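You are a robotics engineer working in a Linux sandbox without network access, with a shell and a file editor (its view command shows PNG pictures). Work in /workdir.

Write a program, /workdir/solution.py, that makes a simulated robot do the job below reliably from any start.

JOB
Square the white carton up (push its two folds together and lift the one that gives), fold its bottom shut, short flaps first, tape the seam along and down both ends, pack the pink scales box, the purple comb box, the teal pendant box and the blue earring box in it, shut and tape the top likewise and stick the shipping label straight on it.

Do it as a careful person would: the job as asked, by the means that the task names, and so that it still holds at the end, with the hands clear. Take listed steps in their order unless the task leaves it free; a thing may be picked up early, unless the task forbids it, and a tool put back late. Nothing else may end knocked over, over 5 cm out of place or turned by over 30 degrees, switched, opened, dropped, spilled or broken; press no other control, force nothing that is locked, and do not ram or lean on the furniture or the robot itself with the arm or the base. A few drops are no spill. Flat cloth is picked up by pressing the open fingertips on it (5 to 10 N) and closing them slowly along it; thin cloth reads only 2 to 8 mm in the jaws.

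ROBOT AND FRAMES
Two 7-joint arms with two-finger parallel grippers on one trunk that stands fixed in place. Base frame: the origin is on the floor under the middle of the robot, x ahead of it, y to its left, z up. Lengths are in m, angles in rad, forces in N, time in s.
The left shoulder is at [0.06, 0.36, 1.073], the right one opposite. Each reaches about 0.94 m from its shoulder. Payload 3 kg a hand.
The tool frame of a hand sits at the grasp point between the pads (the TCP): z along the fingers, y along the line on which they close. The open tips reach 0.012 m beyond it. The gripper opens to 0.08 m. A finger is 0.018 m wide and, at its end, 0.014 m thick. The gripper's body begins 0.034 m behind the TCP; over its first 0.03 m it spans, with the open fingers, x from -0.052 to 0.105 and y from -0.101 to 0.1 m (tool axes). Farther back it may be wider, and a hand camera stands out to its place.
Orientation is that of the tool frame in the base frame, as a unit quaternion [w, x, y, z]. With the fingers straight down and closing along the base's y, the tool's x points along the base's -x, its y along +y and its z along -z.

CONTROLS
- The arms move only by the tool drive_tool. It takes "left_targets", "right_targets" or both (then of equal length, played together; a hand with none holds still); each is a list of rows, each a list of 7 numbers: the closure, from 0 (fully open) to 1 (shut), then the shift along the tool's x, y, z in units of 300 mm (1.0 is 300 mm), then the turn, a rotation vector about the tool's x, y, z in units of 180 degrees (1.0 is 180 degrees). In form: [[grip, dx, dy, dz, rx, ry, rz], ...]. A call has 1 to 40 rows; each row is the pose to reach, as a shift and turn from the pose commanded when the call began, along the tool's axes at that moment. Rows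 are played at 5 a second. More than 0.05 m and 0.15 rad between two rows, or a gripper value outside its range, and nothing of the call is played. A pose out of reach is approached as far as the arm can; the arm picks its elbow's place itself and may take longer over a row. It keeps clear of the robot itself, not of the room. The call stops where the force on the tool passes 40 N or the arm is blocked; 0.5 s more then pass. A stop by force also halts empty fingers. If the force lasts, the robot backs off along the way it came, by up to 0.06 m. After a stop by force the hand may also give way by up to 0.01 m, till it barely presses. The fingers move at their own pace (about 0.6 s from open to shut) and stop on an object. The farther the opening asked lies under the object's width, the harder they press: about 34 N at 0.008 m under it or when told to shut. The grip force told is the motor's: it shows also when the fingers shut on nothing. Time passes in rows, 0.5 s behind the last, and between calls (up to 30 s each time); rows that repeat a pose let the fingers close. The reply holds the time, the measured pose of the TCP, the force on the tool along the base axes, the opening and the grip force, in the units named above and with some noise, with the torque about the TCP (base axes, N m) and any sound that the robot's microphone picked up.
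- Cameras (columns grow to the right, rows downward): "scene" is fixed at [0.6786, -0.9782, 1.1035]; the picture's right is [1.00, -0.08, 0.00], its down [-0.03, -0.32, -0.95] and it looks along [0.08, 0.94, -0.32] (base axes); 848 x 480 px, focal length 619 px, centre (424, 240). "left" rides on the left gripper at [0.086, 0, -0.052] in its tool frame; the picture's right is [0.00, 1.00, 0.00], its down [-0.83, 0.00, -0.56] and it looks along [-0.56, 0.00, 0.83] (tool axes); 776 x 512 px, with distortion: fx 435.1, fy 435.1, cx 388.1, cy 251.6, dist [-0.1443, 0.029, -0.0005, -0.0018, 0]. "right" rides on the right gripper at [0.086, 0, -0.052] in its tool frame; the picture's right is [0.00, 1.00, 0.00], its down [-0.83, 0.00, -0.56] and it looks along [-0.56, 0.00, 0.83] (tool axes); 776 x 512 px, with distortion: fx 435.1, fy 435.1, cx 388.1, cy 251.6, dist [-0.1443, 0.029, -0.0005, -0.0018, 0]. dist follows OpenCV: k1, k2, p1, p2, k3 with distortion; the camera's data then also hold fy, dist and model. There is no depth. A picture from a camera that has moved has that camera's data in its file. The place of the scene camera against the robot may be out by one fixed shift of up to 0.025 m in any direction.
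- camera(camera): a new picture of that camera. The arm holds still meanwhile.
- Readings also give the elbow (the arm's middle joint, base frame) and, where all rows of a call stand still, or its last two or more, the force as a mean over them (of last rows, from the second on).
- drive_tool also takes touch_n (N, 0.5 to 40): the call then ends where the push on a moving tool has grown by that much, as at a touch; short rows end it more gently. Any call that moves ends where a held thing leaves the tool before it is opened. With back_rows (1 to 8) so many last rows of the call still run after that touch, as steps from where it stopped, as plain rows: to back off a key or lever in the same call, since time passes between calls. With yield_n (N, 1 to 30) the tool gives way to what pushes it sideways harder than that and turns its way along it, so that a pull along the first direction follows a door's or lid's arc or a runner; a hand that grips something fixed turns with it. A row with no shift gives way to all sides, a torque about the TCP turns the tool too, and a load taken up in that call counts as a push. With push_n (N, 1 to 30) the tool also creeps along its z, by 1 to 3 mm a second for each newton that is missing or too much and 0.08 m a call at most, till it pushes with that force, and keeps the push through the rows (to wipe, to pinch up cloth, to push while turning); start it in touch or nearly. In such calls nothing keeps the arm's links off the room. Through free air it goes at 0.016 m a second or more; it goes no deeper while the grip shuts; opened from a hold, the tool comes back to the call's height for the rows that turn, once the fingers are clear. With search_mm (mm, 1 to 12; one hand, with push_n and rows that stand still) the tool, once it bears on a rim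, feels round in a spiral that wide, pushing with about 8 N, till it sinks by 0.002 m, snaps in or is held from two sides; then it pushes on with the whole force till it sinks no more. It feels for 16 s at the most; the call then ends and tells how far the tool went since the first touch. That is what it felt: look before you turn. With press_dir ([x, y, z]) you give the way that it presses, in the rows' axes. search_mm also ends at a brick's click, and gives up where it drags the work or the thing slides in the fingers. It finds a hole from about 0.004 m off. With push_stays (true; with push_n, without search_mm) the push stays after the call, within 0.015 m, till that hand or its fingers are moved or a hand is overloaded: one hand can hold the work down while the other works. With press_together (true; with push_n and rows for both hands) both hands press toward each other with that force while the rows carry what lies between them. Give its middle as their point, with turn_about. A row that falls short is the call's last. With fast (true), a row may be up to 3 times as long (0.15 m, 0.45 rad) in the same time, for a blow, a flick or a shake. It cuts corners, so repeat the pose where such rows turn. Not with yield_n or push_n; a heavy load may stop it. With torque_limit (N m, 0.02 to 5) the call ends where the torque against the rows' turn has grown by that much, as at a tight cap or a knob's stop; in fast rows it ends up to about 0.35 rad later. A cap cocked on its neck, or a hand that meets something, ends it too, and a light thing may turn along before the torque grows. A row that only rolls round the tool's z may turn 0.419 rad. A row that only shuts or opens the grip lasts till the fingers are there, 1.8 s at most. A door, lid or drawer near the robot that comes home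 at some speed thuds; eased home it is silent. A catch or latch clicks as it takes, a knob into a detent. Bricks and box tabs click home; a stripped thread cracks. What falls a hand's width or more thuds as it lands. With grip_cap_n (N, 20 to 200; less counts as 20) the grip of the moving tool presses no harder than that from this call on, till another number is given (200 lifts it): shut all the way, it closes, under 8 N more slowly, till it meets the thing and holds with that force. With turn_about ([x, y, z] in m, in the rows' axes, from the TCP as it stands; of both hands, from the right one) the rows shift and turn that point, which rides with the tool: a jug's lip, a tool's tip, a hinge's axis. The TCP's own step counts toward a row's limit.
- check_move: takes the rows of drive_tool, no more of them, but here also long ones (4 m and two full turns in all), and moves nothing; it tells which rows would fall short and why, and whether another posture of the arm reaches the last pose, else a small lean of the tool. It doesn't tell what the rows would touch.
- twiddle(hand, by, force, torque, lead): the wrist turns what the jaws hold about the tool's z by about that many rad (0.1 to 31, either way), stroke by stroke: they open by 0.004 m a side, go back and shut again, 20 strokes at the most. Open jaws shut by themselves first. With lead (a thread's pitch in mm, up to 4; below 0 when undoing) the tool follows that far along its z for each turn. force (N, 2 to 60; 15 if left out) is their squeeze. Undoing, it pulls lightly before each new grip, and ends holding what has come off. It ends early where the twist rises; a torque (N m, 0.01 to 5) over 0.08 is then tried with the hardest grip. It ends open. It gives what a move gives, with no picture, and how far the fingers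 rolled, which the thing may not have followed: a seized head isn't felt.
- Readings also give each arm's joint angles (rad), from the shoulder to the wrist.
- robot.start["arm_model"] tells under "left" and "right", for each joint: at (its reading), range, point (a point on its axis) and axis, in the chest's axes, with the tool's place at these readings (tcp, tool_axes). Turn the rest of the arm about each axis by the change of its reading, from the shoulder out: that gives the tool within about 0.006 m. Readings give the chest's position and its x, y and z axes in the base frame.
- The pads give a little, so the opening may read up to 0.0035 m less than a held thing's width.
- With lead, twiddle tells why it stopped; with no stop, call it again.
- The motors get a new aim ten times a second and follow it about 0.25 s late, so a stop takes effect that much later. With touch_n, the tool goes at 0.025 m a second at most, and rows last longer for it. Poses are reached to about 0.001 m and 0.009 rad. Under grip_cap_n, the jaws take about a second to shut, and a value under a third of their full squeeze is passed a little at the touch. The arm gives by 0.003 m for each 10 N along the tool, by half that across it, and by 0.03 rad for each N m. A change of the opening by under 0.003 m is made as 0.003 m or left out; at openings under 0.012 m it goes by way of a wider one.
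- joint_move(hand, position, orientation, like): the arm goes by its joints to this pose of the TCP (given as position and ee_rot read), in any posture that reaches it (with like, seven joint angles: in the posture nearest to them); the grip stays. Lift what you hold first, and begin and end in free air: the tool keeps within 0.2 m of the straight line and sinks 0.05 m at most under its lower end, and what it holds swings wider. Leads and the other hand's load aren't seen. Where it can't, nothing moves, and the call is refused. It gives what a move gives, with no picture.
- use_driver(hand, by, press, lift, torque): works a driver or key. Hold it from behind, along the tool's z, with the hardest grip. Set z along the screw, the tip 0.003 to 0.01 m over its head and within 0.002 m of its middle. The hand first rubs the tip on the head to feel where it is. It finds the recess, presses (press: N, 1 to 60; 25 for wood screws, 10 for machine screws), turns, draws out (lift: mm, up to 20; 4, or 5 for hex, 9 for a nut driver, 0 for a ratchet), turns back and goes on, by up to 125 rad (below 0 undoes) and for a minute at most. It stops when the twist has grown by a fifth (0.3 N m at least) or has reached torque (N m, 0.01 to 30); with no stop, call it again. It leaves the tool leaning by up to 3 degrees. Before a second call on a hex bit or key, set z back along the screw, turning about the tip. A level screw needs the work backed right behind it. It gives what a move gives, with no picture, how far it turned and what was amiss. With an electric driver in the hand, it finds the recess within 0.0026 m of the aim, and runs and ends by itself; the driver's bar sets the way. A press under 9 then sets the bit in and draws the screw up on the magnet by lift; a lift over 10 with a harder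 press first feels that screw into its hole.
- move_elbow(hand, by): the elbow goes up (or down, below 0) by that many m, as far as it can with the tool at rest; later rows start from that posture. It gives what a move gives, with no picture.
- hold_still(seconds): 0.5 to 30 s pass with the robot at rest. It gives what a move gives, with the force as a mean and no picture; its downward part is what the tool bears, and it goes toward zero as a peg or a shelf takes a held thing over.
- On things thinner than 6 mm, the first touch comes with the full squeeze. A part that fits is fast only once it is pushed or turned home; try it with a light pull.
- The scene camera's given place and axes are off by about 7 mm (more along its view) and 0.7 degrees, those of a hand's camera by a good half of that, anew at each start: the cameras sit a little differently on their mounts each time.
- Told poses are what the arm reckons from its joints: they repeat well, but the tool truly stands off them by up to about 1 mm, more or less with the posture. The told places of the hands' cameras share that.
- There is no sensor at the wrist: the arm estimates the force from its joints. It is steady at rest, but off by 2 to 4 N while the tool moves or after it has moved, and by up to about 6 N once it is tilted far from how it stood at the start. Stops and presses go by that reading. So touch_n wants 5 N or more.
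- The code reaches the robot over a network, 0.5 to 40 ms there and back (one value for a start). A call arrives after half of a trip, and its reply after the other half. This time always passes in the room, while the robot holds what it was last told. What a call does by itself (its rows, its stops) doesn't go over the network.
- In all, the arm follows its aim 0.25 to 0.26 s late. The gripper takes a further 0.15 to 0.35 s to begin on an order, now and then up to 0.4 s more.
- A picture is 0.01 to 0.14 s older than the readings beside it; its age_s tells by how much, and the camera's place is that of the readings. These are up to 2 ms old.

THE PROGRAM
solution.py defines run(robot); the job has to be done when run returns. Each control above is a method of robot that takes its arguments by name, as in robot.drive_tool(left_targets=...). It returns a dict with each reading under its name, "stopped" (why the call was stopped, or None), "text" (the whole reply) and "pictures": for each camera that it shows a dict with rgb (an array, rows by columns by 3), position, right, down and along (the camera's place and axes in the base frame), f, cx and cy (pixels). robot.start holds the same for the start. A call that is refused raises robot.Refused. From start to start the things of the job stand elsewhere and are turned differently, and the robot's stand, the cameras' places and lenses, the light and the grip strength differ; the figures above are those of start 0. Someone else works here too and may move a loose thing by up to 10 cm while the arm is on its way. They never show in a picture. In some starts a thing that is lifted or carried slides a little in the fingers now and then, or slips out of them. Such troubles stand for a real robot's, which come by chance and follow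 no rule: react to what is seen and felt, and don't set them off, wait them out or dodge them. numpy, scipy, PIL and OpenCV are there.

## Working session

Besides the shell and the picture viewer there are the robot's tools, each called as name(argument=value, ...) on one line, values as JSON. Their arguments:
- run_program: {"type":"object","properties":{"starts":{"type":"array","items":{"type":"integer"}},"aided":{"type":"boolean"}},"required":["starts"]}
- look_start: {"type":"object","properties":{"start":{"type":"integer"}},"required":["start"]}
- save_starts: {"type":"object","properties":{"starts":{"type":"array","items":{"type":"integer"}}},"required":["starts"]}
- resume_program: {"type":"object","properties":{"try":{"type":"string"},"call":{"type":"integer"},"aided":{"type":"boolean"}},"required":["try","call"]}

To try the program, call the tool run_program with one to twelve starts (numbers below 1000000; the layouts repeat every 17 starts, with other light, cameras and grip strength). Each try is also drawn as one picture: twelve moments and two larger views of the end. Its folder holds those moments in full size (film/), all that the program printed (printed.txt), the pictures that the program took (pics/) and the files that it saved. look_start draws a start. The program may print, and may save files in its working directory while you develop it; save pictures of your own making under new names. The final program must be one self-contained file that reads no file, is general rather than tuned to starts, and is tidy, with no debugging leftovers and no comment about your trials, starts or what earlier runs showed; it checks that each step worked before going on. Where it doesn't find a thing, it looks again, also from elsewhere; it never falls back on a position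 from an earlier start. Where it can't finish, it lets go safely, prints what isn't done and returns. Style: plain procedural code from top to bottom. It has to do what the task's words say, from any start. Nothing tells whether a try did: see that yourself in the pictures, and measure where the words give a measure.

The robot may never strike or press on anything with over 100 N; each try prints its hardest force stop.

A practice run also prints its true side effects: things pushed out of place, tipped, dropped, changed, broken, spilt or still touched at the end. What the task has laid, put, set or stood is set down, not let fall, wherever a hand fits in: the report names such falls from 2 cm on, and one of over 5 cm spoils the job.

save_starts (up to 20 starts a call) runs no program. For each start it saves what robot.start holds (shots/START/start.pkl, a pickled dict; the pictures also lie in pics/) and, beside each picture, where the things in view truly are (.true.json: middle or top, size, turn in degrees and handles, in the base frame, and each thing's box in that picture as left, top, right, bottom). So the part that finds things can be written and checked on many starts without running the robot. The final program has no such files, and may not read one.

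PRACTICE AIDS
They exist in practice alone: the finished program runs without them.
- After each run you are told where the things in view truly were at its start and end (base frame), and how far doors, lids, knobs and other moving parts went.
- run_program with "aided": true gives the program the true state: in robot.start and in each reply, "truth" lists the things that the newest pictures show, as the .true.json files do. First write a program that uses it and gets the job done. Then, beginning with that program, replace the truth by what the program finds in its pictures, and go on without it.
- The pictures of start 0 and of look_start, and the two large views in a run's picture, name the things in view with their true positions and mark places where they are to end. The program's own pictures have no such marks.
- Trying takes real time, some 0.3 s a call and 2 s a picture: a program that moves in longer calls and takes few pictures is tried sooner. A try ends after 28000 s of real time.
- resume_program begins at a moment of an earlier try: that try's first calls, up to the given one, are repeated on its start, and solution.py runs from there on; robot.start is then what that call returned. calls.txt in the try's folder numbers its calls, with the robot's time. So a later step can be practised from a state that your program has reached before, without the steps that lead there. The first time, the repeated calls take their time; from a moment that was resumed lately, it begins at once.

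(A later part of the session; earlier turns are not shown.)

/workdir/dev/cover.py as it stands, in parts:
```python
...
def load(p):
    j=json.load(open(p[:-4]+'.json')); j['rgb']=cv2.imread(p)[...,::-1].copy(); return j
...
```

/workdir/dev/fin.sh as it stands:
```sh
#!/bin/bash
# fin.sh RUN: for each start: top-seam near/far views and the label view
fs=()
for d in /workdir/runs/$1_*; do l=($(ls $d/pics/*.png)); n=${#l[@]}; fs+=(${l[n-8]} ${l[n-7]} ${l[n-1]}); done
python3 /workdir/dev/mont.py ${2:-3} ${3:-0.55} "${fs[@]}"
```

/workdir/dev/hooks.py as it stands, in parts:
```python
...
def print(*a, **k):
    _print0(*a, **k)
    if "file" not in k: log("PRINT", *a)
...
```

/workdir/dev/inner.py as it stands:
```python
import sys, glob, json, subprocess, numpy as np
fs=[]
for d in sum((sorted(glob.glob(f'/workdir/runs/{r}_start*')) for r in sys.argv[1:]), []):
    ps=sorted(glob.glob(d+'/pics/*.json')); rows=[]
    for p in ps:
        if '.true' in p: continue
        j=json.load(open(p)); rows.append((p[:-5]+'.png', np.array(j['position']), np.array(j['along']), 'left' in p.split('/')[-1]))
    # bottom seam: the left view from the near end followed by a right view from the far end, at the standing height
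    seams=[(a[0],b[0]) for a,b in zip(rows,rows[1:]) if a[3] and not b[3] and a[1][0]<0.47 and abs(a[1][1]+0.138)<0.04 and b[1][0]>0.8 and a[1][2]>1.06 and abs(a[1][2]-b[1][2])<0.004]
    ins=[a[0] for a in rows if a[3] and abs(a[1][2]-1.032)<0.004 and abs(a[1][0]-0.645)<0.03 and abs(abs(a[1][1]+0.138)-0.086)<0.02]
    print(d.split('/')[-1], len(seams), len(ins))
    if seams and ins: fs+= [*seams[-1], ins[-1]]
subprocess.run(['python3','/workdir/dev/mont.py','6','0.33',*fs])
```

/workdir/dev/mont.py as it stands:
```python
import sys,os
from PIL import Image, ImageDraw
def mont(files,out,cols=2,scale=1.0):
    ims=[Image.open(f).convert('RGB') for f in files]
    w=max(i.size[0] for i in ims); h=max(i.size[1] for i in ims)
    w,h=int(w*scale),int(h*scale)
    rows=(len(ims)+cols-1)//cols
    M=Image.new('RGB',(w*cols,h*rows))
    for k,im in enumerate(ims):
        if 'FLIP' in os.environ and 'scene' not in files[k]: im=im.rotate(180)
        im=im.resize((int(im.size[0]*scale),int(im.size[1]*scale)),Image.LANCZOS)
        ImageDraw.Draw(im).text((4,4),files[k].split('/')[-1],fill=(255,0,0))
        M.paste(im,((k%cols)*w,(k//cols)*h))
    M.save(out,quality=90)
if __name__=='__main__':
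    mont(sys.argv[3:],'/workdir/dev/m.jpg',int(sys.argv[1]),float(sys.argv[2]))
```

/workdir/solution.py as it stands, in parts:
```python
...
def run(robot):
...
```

run_program(starts=[102,103,104,105,106])

```text
start 102: the program ran to its end; ended at 1171 s after 536 calls; force stops 0; side effects: none; picture: runs/133_start102/film.png
truly, at the start (base frame, m): white carton middle [0.72, -0.217, 0.742], turned -93.0 degrees; pink scales box middle [0.696, -0.006, 0.756], turned -88.0 degrees; white carton inside top [0.676, -0.215, 0.828], turned -93.0 degrees; purple comb box middle [0.782, 0.021, 0.752], turned -83.0 degrees; teal pendant box middle [0.607, 0.011, 0.754], turned -93.0 degrees; blue earring box middle [0.684, 0.168, 0.755], turned 101.0 degrees; shipping label middle [0.897, 0.11, 0.815], turned -62.0 degrees; white carton back bottom flap middle [0.619, -0.382, 0.752], turned to 0.0 degrees (shut 90.0, open 0.0); white carton right bottom flap middle [0.621, -0.418, 0.745], turned to -0.0 degrees (shut 90.0, open 0.0); white carton back wall middle [0.713, -0.387, 0.752], turned to 178.0 degrees (shut 90.0, open 0.0); white carton front bottom flap middle [0.627, -0.213, 0.742], turned to 0.0 degrees (shut 90.0, open 0.0); white carton right wall middle [0.711, -0.422, 0.745], turned to 2.0 degrees (shut 90.0, open 0.0); white carton left bottom flap middle [0.632, -0.178, 0.749], turned to 0.0 degrees (shut 90.0, open 0.0); white carton left wall middle [0.722, -0.182, 0.749], turned to 2.0 degrees (shut 90.0, open 0.0); white carton back top flap middle [0.806, -0.391, 0.752], turned to 0.0 degrees (shut 90.0, open 0.0); white carton right top flap middle [0.801, -0.426, 0.745], turned to -0.0 degrees (shut 90.0, open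 0.0)
truly, at the end (base frame, m): white carton middle [0.644, -0.051, 0.792], turned 0.0 degrees; shipping label middle [0.648, -0.091, 0.845], turned -90.0 degrees; white carton back top flap middle [0.639, -0.182, 0.843], turned to 90.2 degrees (shut 90.0, open 0.0); white carton back wall middle [0.64, -0.225, 0.792], turned to 88.2 degrees (shut 90.0, open 0.0); white carton front top flap middle [0.645, -0.095, 0.843], turned to 90.3 degrees (shut 90.0, open 0.0); white carton left top flap middle [0.563, -0.14, 0.838], turned to 92.1 degrees (shut 90.0, open 0.0); teal tape gun middle [0.861, -0.555, 0.769], turned 4.0 degrees; white carton right top flap middle [0.721, -0.136, 0.837], turned to 93.3 degrees (shut 90.0, open 0.0); white carton left wall middle [0.52, -0.139, 0.792], turned to 91.8 degrees (shut 90.0, open 0.0)
truly, parts that move: white carton back bottom flap turns from 90 (shut) to 0 (open) degrees: 0 at the start, 0 to 90.3 on the way, 90 at the end; white carton right bottom flap turns from 90 (shut) to 0 (open) degrees: -0 at the start, -0 to 154.3 on the way, 89.7 at the end; white carton back wall turns from 90 (shut) to 0 (open) degrees: 178 at the start, 45 to 178 on the way, 88.2 at the end; white carton front bottom flap turns from 90 (shut) to 0 (open) degrees: 0 at the start, -1.3 to 90.3 on the way, 90 at the end; white carton right wall turns from 90 (shut) to 0 (open) degrees: 2 at the start, 2 to 135 on the way, 91.8 at the end; white carton left bottom flap turns from 90 (shut) to 0 (open) degrees: 0 at the start, 0 to 156.5 on the way, 89.7 at the end; white carton left wall turns from 90 (shut) to 0 (open) degrees: 2 at the start, 2 to 135 on the way, 91.8 at the end; white carton back top flap turns from 90 (shut) to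 0 (open) degrees: 0 at the start, 0 to 90.3 on the way, 90.2 at the end
The carton is packed, taped and labelled.

start 103: the program ran to its end; ended at 1160 s after 526 calls; force stops 0; side effects: none; picture: runs/133_start103/film.png
truly, at the start (base frame, m): white carton middle [0.72, -0.195, 0.742], turned -86.0 degrees; pink scales box middle [0.758, 0.228, 0.756], turned -58.0 degrees; white carton inside top [0.676, -0.198, 0.828], turned -86.0 degrees; purple comb box middle [0.76, 0.058, 0.752], turned -134.0 degrees; teal pendant box middle [0.657, 0.129, 0.754], turned 80.0 degrees; blue earring box middle [0.901, 0.206, 0.755], turned -23.0 degrees; shipping label middle [0.899, 0.033, 0.815], turned -85.0 degrees; white carton left bottom flap middle [0.628, -0.166, 0.749], turned to 0.0 degrees (shut 90.0, open 0.0); white carton front bottom flap middle [0.627, -0.201, 0.742], turned to 0.0 degrees (shut 90.0, open 0.0); white carton back bottom flap middle [0.638, -0.371, 0.752], turned to 0.0 degrees (shut 90.0, open 0.0); white carton left wall middle [0.718, -0.16, 0.749], turned to 2.0 degrees (shut 90.0, open 0.0); white carton right bottom flap middle [0.645, -0.406, 0.745], turned to -0.0 degrees (shut 90.0, open 0.0); white carton back wall middle [0.732, -0.364, 0.752], turned to 178.0 degrees (shut 90.0, open 0.0); white carton right wall middle [0.734, -0.4, 0.745], turned to 2.0 degrees (shut 90.0, open 0.0); white carton left top flap middle [0.808, -0.154, 0.749], turned to 0.0 degrees (shut 90.0, open 0.0); label feeder middle [0.925, 0.036, 0.777], turned -85.0 degrees
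truly, at the end (base frame, m): white carton middle [0.642, -0.051, 0.792], turned 1.0 degrees; shipping label middle [0.647, -0.095, 0.845], turned -89.0 degrees; white carton back top flap middle [0.639, -0.182, 0.843], turned to 90.2 degrees (shut 90.0, open 0.0); white carton back wall middle [0.64, -0.225, 0.792], turned to 88.3 degrees (shut 90.0, open 0.0); white carton front top flap middle [0.643, -0.095, 0.843], turned to 90.3 degrees (shut 90.0, open 0.0); white carton left top flap middle [0.562, -0.141, 0.838], turned to 92.1 degrees (shut 90.0, open 0.0); teal tape gun middle [0.836, -0.616, 0.769], turned -19.0 degrees; white carton right top flap middle [0.719, -0.135, 0.837], turned to 92.7 degrees (shut 90.0, open 0.0); white carton left wall middle [0.519, -0.141, 0.792], turned to 91.7 degrees (shut 90.0, open 0.0)
truly, parts that move: white carton left bottom flap turns from 90 (shut) to 0 (open) degrees: 0 at the start, 0 to 160.1 on the way, 89.7 at the end; white carton front bottom flap turns from 90 (shut) to 0 (open) degrees: 0 at the start, 0 to 90.3 on the way, 90 at the end; white carton back bottom flap turns from 90 (shut) to 0 (open) degrees: 0 at the start, 0 to 90.3 on the way, 90 at the end; white carton left wall turns from 90 (shut) to 0 (open) degrees: 2 at the start, 2 to 135 on the way, 91.7 at the end; white carton right bottom flap turns from 90 (shut) to 0 (open) degrees: -0 at the start, -0 to 153.7 on the way, 89.7 at the end; white carton back wall turns from 90 (shut) to 0 (open) degrees: 178 at the start, 45 to 178 on the way, 88.3 at the end; white carton right wall turns from 90 (shut) to 0 (open) degrees: 2 at the start, 2 to 135 on the way, 91.7 at the end; white carton left top flap turns from 90 (shut) to 0 (open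) degrees: 0 at the start, 0 to 158.6 on the way, 92.1 at the end
The tape gun is not back yet, because a held thing slipped out of the fingers.
The tape gun is not back yet, because a held thing slipped out of the fingers.
The carton is packed, taped and labelled.

start 104: the program ran to its end; ended at 1064 s after 493 calls; force stops 0; side effects: none; picture: runs/133_start104/film.png
truly, at the start (base frame, m): white carton middle [0.714, -0.2, 0.742], turned -104.0 degrees; pink scales box middle [0.788, 0.205, 0.756], turned 79.0 degrees; white carton inside top [0.671, -0.189, 0.828], turned -104.0 degrees; purple comb box middle [0.601, 0.094, 0.752], turned 98.0 degrees; teal pendant box middle [0.62, 0.264, 0.754], turned -76.0 degrees; blue earring box middle [0.693, 0.162, 0.755], turned 74.0 degrees; shipping label middle [0.824, 0.055, 0.815], turned -85.0 degrees; white carton back bottom flap middle [0.581, -0.341, 0.752], turned to 0.0 degrees (shut 90.0, open 0.0); white carton back wall middle [0.672, -0.364, 0.752], turned to 178.0 degrees (shut 90.0, open 0.0); white carton right bottom flap middle [0.577, -0.376, 0.745], turned to -0.0 degrees (shut 90.0, open 0.0); white carton right wall middle [0.664, -0.399, 0.745], turned to 2.0 degrees (shut 90.0, open 0.0); white carton front bottom flap middle [0.623, -0.177, 0.742], turned to 0.0 degrees (shut 90.0, open 0.0); white carton back top flap middle [0.763, -0.387, 0.752], turned to 0.0 degrees (shut 90.0, open 0.0); white carton left bottom flap middle [0.635, -0.144, 0.749], turned to 0.0 degrees (shut 90.0, open 0.0); white carton left wall middle [0.722, -0.165, 0.749], turned to 2.0 degrees (shut 90.0, open 0.0); white carton right top flap middle [0.751, -0.42, 0.745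], turned to -0.0 degrees (shut 90.0, open 0.0)
truly, at the end (base frame, m): white carton middle [0.645, -0.051, 0.792], turned 0.0 degrees; shipping label middle [0.648, -0.095, 0.845], turned -90.0 degrees; white carton back top flap middle [0.64, -0.181, 0.843], turned to 89.7 degrees (shut 90.0, open 0.0); white carton back wall middle [0.641, -0.224, 0.792], turned to 88.1 degrees (shut 90.0, open 0.0); white carton front top flap middle [0.646, -0.094, 0.843], turned to 89.9 degrees (shut 90.0, open 0.0); teal tape gun middle [0.814, -0.523, 0.769], turned 7.0 degrees; white carton left top flap middle [0.564, -0.139, 0.837], turned to 92.2 degrees (shut 90.0, open 0.0); label feeder middle [0.85, 0.058, 0.777], turned -85.0 degrees; white carton right top flap middle [0.722, -0.136, 0.837], turned to 92.3 degrees (shut 90.0, open 0.0)
truly, parts that move: white carton back bottom flap turns from 90 (shut) to 0 (open) degrees: 0 at the start, 0 to 90 on the way, 90 at the end; white carton back wall turns from 90 (shut) to 0 (open) degrees: 178 at the start, 45 to 178 on the way, 88.1 at the end; white carton right bottom flap turns from 90 (shut) to 0 (open) degrees: -0 at the start, -0 to 154.2 on the way, 89.7 at the end; white carton right wall turns from 90 (shut) to 0 (open) degrees: 2 at the start, 2 to 135 on the way, 91.9 at the end; white carton front bottom flap turns from 90 (shut) to 0 (open) degrees: 0 at the start, 0 to 90 on the way, 90 at the end; white carton back top flap turns from 90 (shut) to 0 (open) degrees: 0 at the start, -0.3 to 89.8 on the way, 89.7 at the end; white carton left bottom flap turns from 90 (shut) to 0 (open) degrees: 0 at the start, 0 to 160.5 on the way, 89.7 at the end; white carton left wall turns from 90 (shut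) to 0 (open) degrees: 2 at the start, 2 to 135 on the way, 91.9 at the end
The carton is packed, taped and labelled.

start 105: the program ran to its end; ended at 1037 s after 479 calls; force stops 0; side effects: none; picture: runs/133_start105/film.png
truly, at the start (base frame, m): white carton middle [0.704, -0.068, 0.742], turned -77.0 degrees; pink scales box middle [0.656, 0.133, 0.756], turned 73.0 degrees; white carton inside top [0.66, -0.078, 0.828], turned -77.0 degrees; purple comb box middle [0.778, 0.173, 0.752], turned -70.0 degrees; teal pendant box middle [0.65, 0.256, 0.754], turned -80.0 degrees; blue earring box middle [0.846, 0.347, 0.755], turned -12.0 degrees; shipping label middle [0.893, 0.134, 0.815], turned -108.0 degrees; white carton front bottom flap middle [0.612, -0.089, 0.742], turned to 0.0 degrees (shut 90.0, open 0.0); white carton left bottom flap middle [0.608, -0.054, 0.749], turned to 0.0 degrees (shut 90.0, open 0.0); white carton back bottom flap middle [0.65, -0.254, 0.752], turned to 0.0 degrees (shut 90.0, open 0.0); white carton right bottom flap middle [0.662, -0.288, 0.745], turned to -0.0 degrees (shut 90.0, open 0.0); white carton left wall middle [0.696, -0.034, 0.749], turned to 2.0 degrees (shut 90.0, open 0.0); white carton back wall middle [0.742, -0.233, 0.752], turned to 178.0 degrees (shut 90.0, open 0.0); white carton right wall middle [0.75, -0.268, 0.745], turned to 2.0 degrees (shut 90.0, open 0.0); white carton front top flap middle [0.795, -0.047, 0.742], turned to 0.0 degrees (shut 90.0, open 0.0); white carton left top flap middle [0.783, -0.013, 0.749], turned to 0.0 degrees (shut 90.0, open 0.0)
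truly, at the end (base frame, m): white carton middle [0.64, -0.05, 0.792], turned 2.0 degrees; shipping label middle [0.649, -0.094, 0.845], turned -88.0 degrees; white carton back top flap middle [0.639, -0.181, 0.843], turned to 90.2 degrees (shut 90.0, open 0.0); white carton back wall middle [0.64, -0.224, 0.792], turned to 88.4 degrees (shut 90.0, open 0.0); white carton front top flap middle [0.641, -0.094, 0.843], turned to 90.3 degrees (shut 90.0, open 0.0); white carton left top flap middle [0.561, -0.141, 0.837], turned to 92.3 degrees (shut 90.0, open 0.0); teal tape gun middle [0.869, -0.452, 0.769], turned 8.0 degrees; white carton right top flap middle [0.719, -0.134, 0.837], turned to 93.3 degrees (shut 90.0, open 0.0); white carton left wall middle [0.518, -0.141, 0.792], turned to 91.6 degrees (shut 90.0, open 0.0)
truly, parts that move: white carton front bottom flap turns from 90 (shut) to 0 (open) degrees: 0 at the start, 0 to 90.3 on the way, 90 at the end; white carton left bottom flap turns from 90 (shut) to 0 (open) degrees: 0 at the start, 0 to 158.4 on the way, 89.7 at the end; white carton back bottom flap turns from 90 (shut) to 0 (open) degrees: 0 at the start, 0 to 90.3 on the way, 90 at the end; white carton right bottom flap turns from 90 (shut) to 0 (open) degrees: -0 at the start, -0 to 156.6 on the way, 89.7 at the end; white carton left wall turns from 90 (shut) to 0 (open) degrees: 2 at the start, 2 to 135 on the way, 91.6 at the end; white carton back wall turns from 90 (shut) to 0 (open) degrees: 178 at the start, 45 to 178 on the way, 88.4 at the end; white carton right wall turns from 90 (shut) to 0 (open) degrees: 2 at the start, 2 to 135 on the way, 91.6 at the end; white carton front top flap turns from 90 (shut) to 0 (open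) degrees: 0 at the start, 0 to 90.4 on the way, 90.3 at the end
The carton is packed, taped and labelled.

start 106: the program ran to its end; ended at 1000 s after 462 calls; force stops 0; side effects: none; picture: runs/133_start106/film.png
truly, at the start (base frame, m): white carton middle [0.699, -0.071, 0.742], turned -70.0 degrees; pink scales box middle [0.737, 0.233, 0.756], turned 157.0 degrees; white carton inside top [0.657, -0.087, 0.828], turned -70.0 degrees; purple comb box middle [0.665, 0.41, 0.752], turned 21.0 degrees; teal pendant box middle [0.621, 0.277, 0.754], turned 9.0 degrees; blue earring box middle [0.86, 0.366, 0.755], turned -175.0 degrees; shipping label middle [0.881, 0.157, 0.815], turned -95.0 degrees; white carton left bottom flap middle [0.603, -0.069, 0.749], turned to 0.0 degrees (shut 90.0, open 0.0); white carton front bottom flap middle [0.611, -0.103, 0.742], turned to 0.0 degrees (shut 90.0, open 0.0); white carton left wall middle [0.688, -0.038, 0.749], turned to 2.0 degrees (shut 90.0, open 0.0); white carton back bottom flap middle [0.669, -0.263, 0.752], turned to 0.0 degrees (shut 90.0, open 0.0); white carton right bottom flap middle [0.684, -0.295, 0.745], turned to -0.0 degrees (shut 90.0, open 0.0); white carton back wall middle [0.757, -0.231, 0.752], turned to 178.0 degrees (shut 90.0, open 0.0); white carton left top flap middle [0.772, -0.008, 0.749], turned to 0.0 degrees (shut 90.0, open 0.0); white carton front top flap middle [0.788, -0.04, 0.742], turned to 0.0 degrees (shut 90.0, open 0.0); label feeder middle [0.907, 0.155, 0.777], turned -95.0 degrees
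truly, at the end (base frame, m): white carton middle [0.642, -0.051, 0.792], turned 0.0 degrees; shipping label middle [0.646, -0.096, 0.846], turned -90.0 degrees; white carton back top flap middle [0.638, -0.181, 0.843], turned to 89.5 degrees (shut 90.0, open 0.0); white carton back wall middle [0.638, -0.224, 0.792], turned to 88.2 degrees (shut 90.0, open 0.0); white carton front top flap middle [0.643, -0.094, 0.843], turned to 89.6 degrees (shut 90.0, open 0.0); teal tape gun middle [0.813, -0.494, 0.769], turned -5.0 degrees; white carton left top flap middle [0.561, -0.139, 0.839], turned to 89.9 degrees (shut 90.0, open 0.0); white carton right top flap middle [0.719, -0.136, 0.837], turned to 92.8 degrees (shut 90.0, open 0.0)
truly, parts that move: white carton left bottom flap turns from 90 (shut) to 0 (open) degrees: 0 at the start, 0 to 154.8 on the way, 89.7 at the end; white carton front bottom flap turns from 90 (shut) to 0 (open) degrees: 0 at the start, 0 to 90.2 on the way, 90 at the end; white carton left wall turns from 90 (shut) to 0 (open) degrees: 2 at the start, 2 to 135 on the way, 91.8 at the end; white carton back bottom flap turns from 90 (shut) to 0 (open) degrees: 0 at the start, 0 to 90.3 on the way, 90 at the end; white carton right bottom flap turns from 90 (shut) to 0 (open) degrees: -0 at the start, -0 to 158.3 on the way, 89.7 at the end; white carton back wall turns from 90 (shut) to 0 (open) degrees: 178 at the start, 45 to 178 on the way, 88.2 at the end; white carton left top flap turns from 90 (shut) to 0 (open) degrees: 0 at the start, 0 to 155.3 on the way, 89.9 at the end; white carton front top flap turns from 90 (shut) to 0 (open) degrees: 0 at the start, 0 to 89.7 on the way, 89.6 at the end
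The carton is packed, taped and labelled.
```

```bash
cd /workdir; python3 dev/cover.py 133; python3 dev/inner.py 133; cp dev/m.jpg dev/m2.jpg; dev/fin.sh 133 3 0.5
```

```text
133_102 239 B ...############### +#############################################################+ +###############..
133_102 539 T ################## #+############################################################# +#################
133_103 246 B ..###############+ +############################################################## ###############...
133_103 532 T #################+ +############################################################## ##################
133_104 219 B ...############### ++############################################################+ +#################
133_104 500 T ################## +#############################################################+ ++################
133_105 238 B ...############### +#############################################################+ ++###############.
133_105 486 T ################## ##############################################################+ ++################
133_106 205 B ...############### ##############################################################+ ###############+..
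133_106 465 T #################+ +#############################################################+ ##################
133_start102 1 4
133_start103 1 4
133_start104 1 4
133_start105 1 4
133_start106 1 4
```

View /workdir/dev/m.jpg

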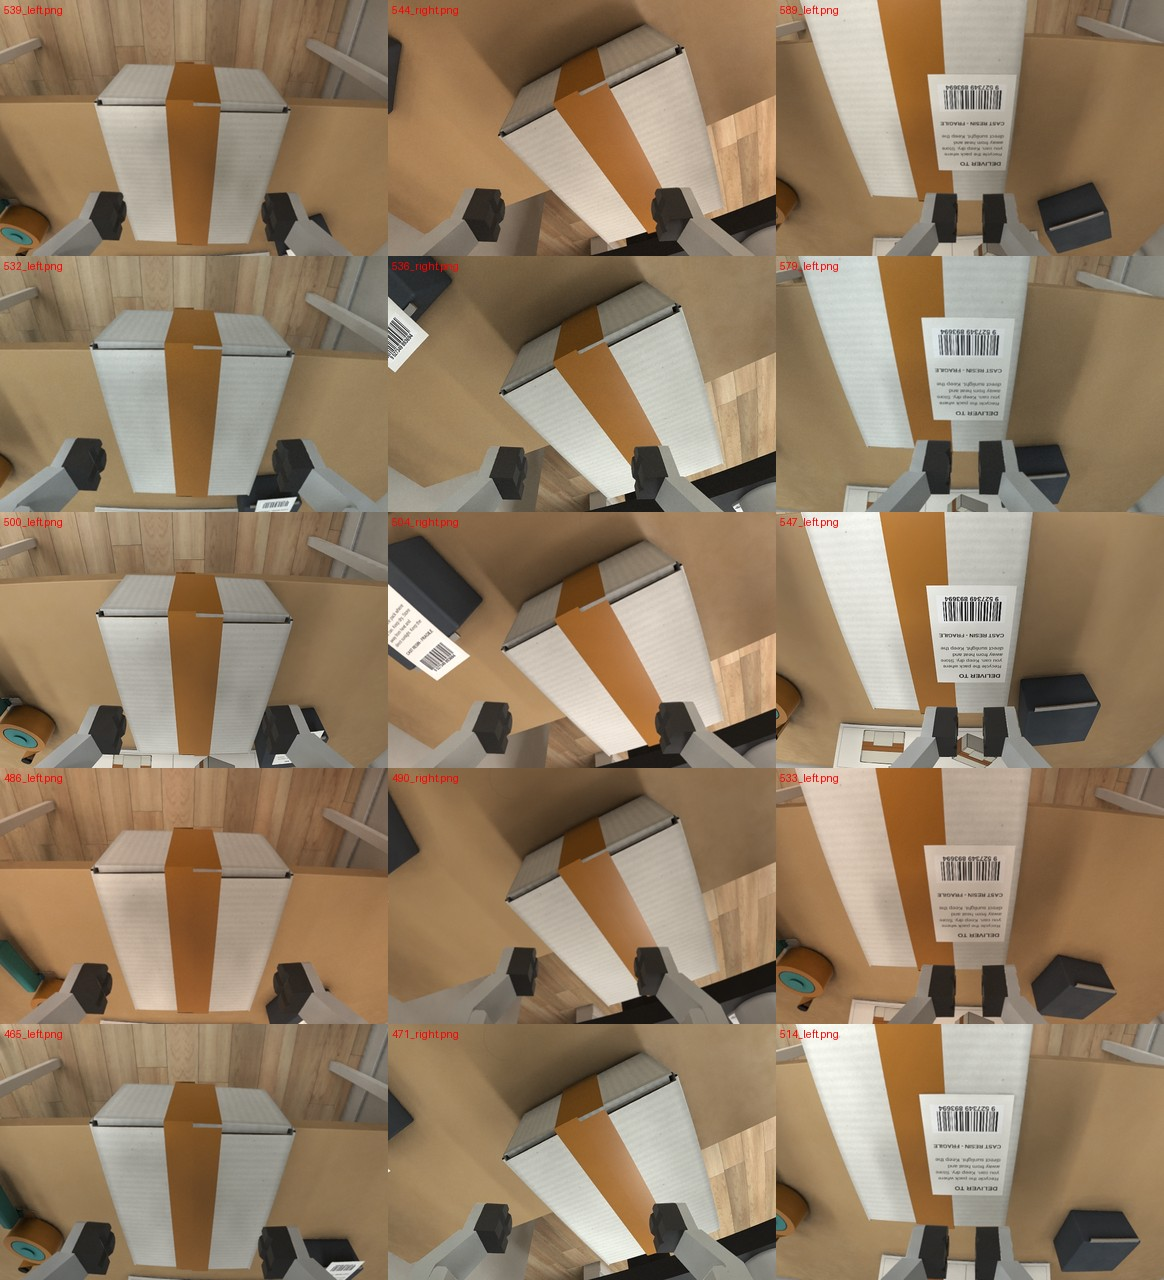

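View /workdir/dev/m2.jpg

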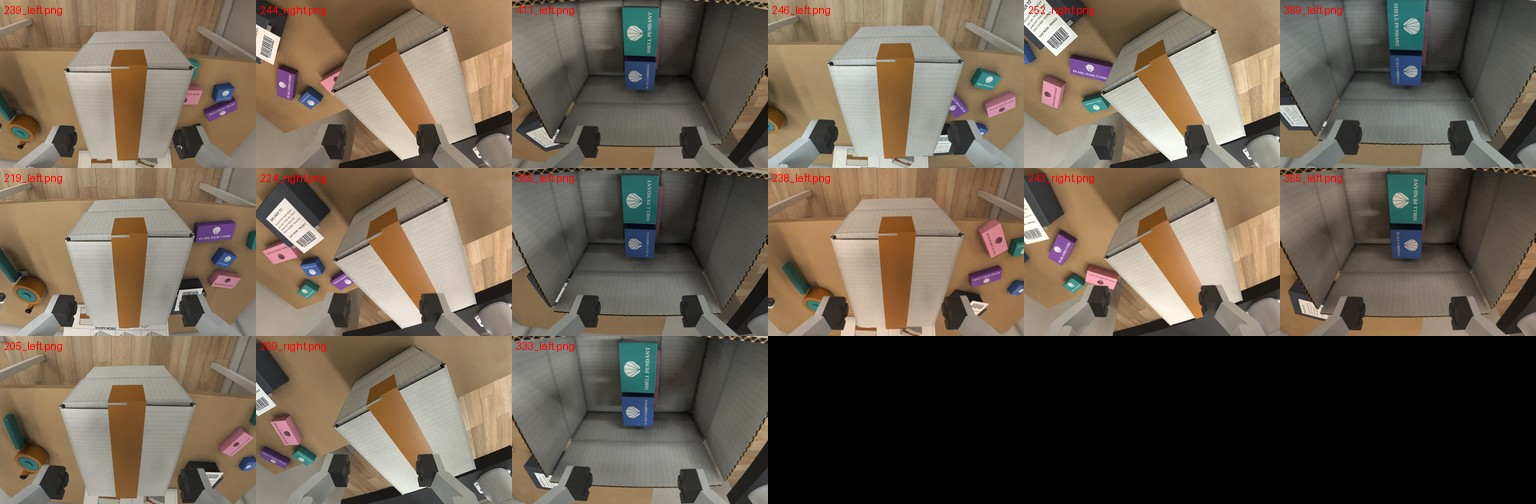

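```bash
cd /workdir; for d in runs/132_start* runs/133_start*; do cmp -s solution.py $d/solution.py && echo -n "same " || echo -n "DIFF "; done; echo; grep -n "open(\|pickle\|truth\|imwrite\|import os\|time.sleep" solution.py; grep -n -i "start [0-9]\|run [0-9]\|trial\|debug\|TODO" solution.py
python3 - <<'E'
import glob, json, subprocess, numpy as np
fs=[]
for d in sorted(glob.glob('runs/13[23]_start*')):
    ins=[]
    for p in sorted(glob.glob(d+'/pics/*_left.json')):
        a=np.array(json.load(open(p))['position'])
        if abs(a[2]-1.032)<0.004 and abs(a[0]-0.645)<0.03 and abs(abs(a[1]+0.138)-0.086)<0.02: ins.append(p[:-5]+'.png')
    print(d,len(ins))
    if ins: fs.append(ins[1])
subprocess.run(['python3','dev/mont.py','5','0.36',*fs])
E
```

```text
same same same same same same same same same same 
runs/132_start100 4
runs/132_start101 0
runs/132_start97 4
runs/132_start98 4
runs/132_start99 4
runs/133_start102 4
runs/133_start103 4
runs/133_start104 4
runs/133_start105 4
runs/133_start106 4
```

View /workdir/dev/m.jpg

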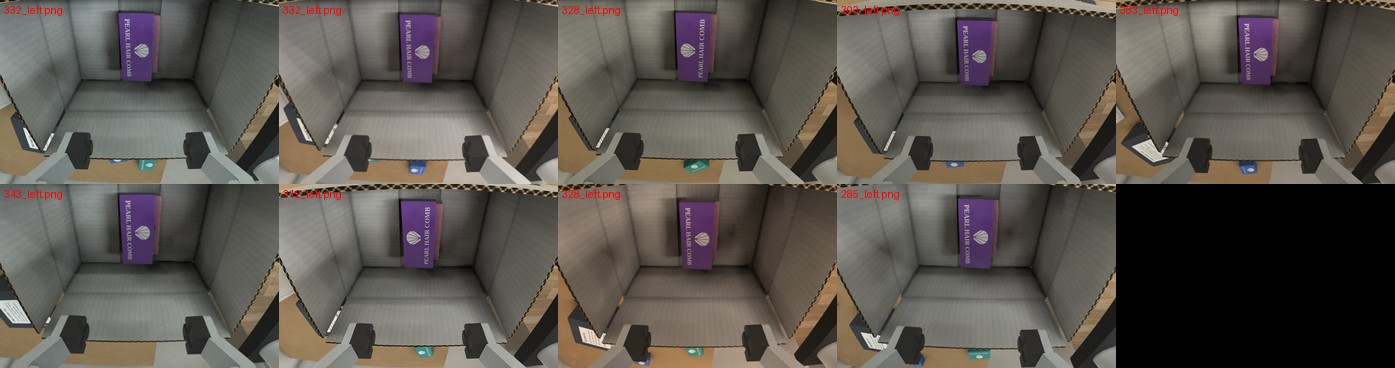

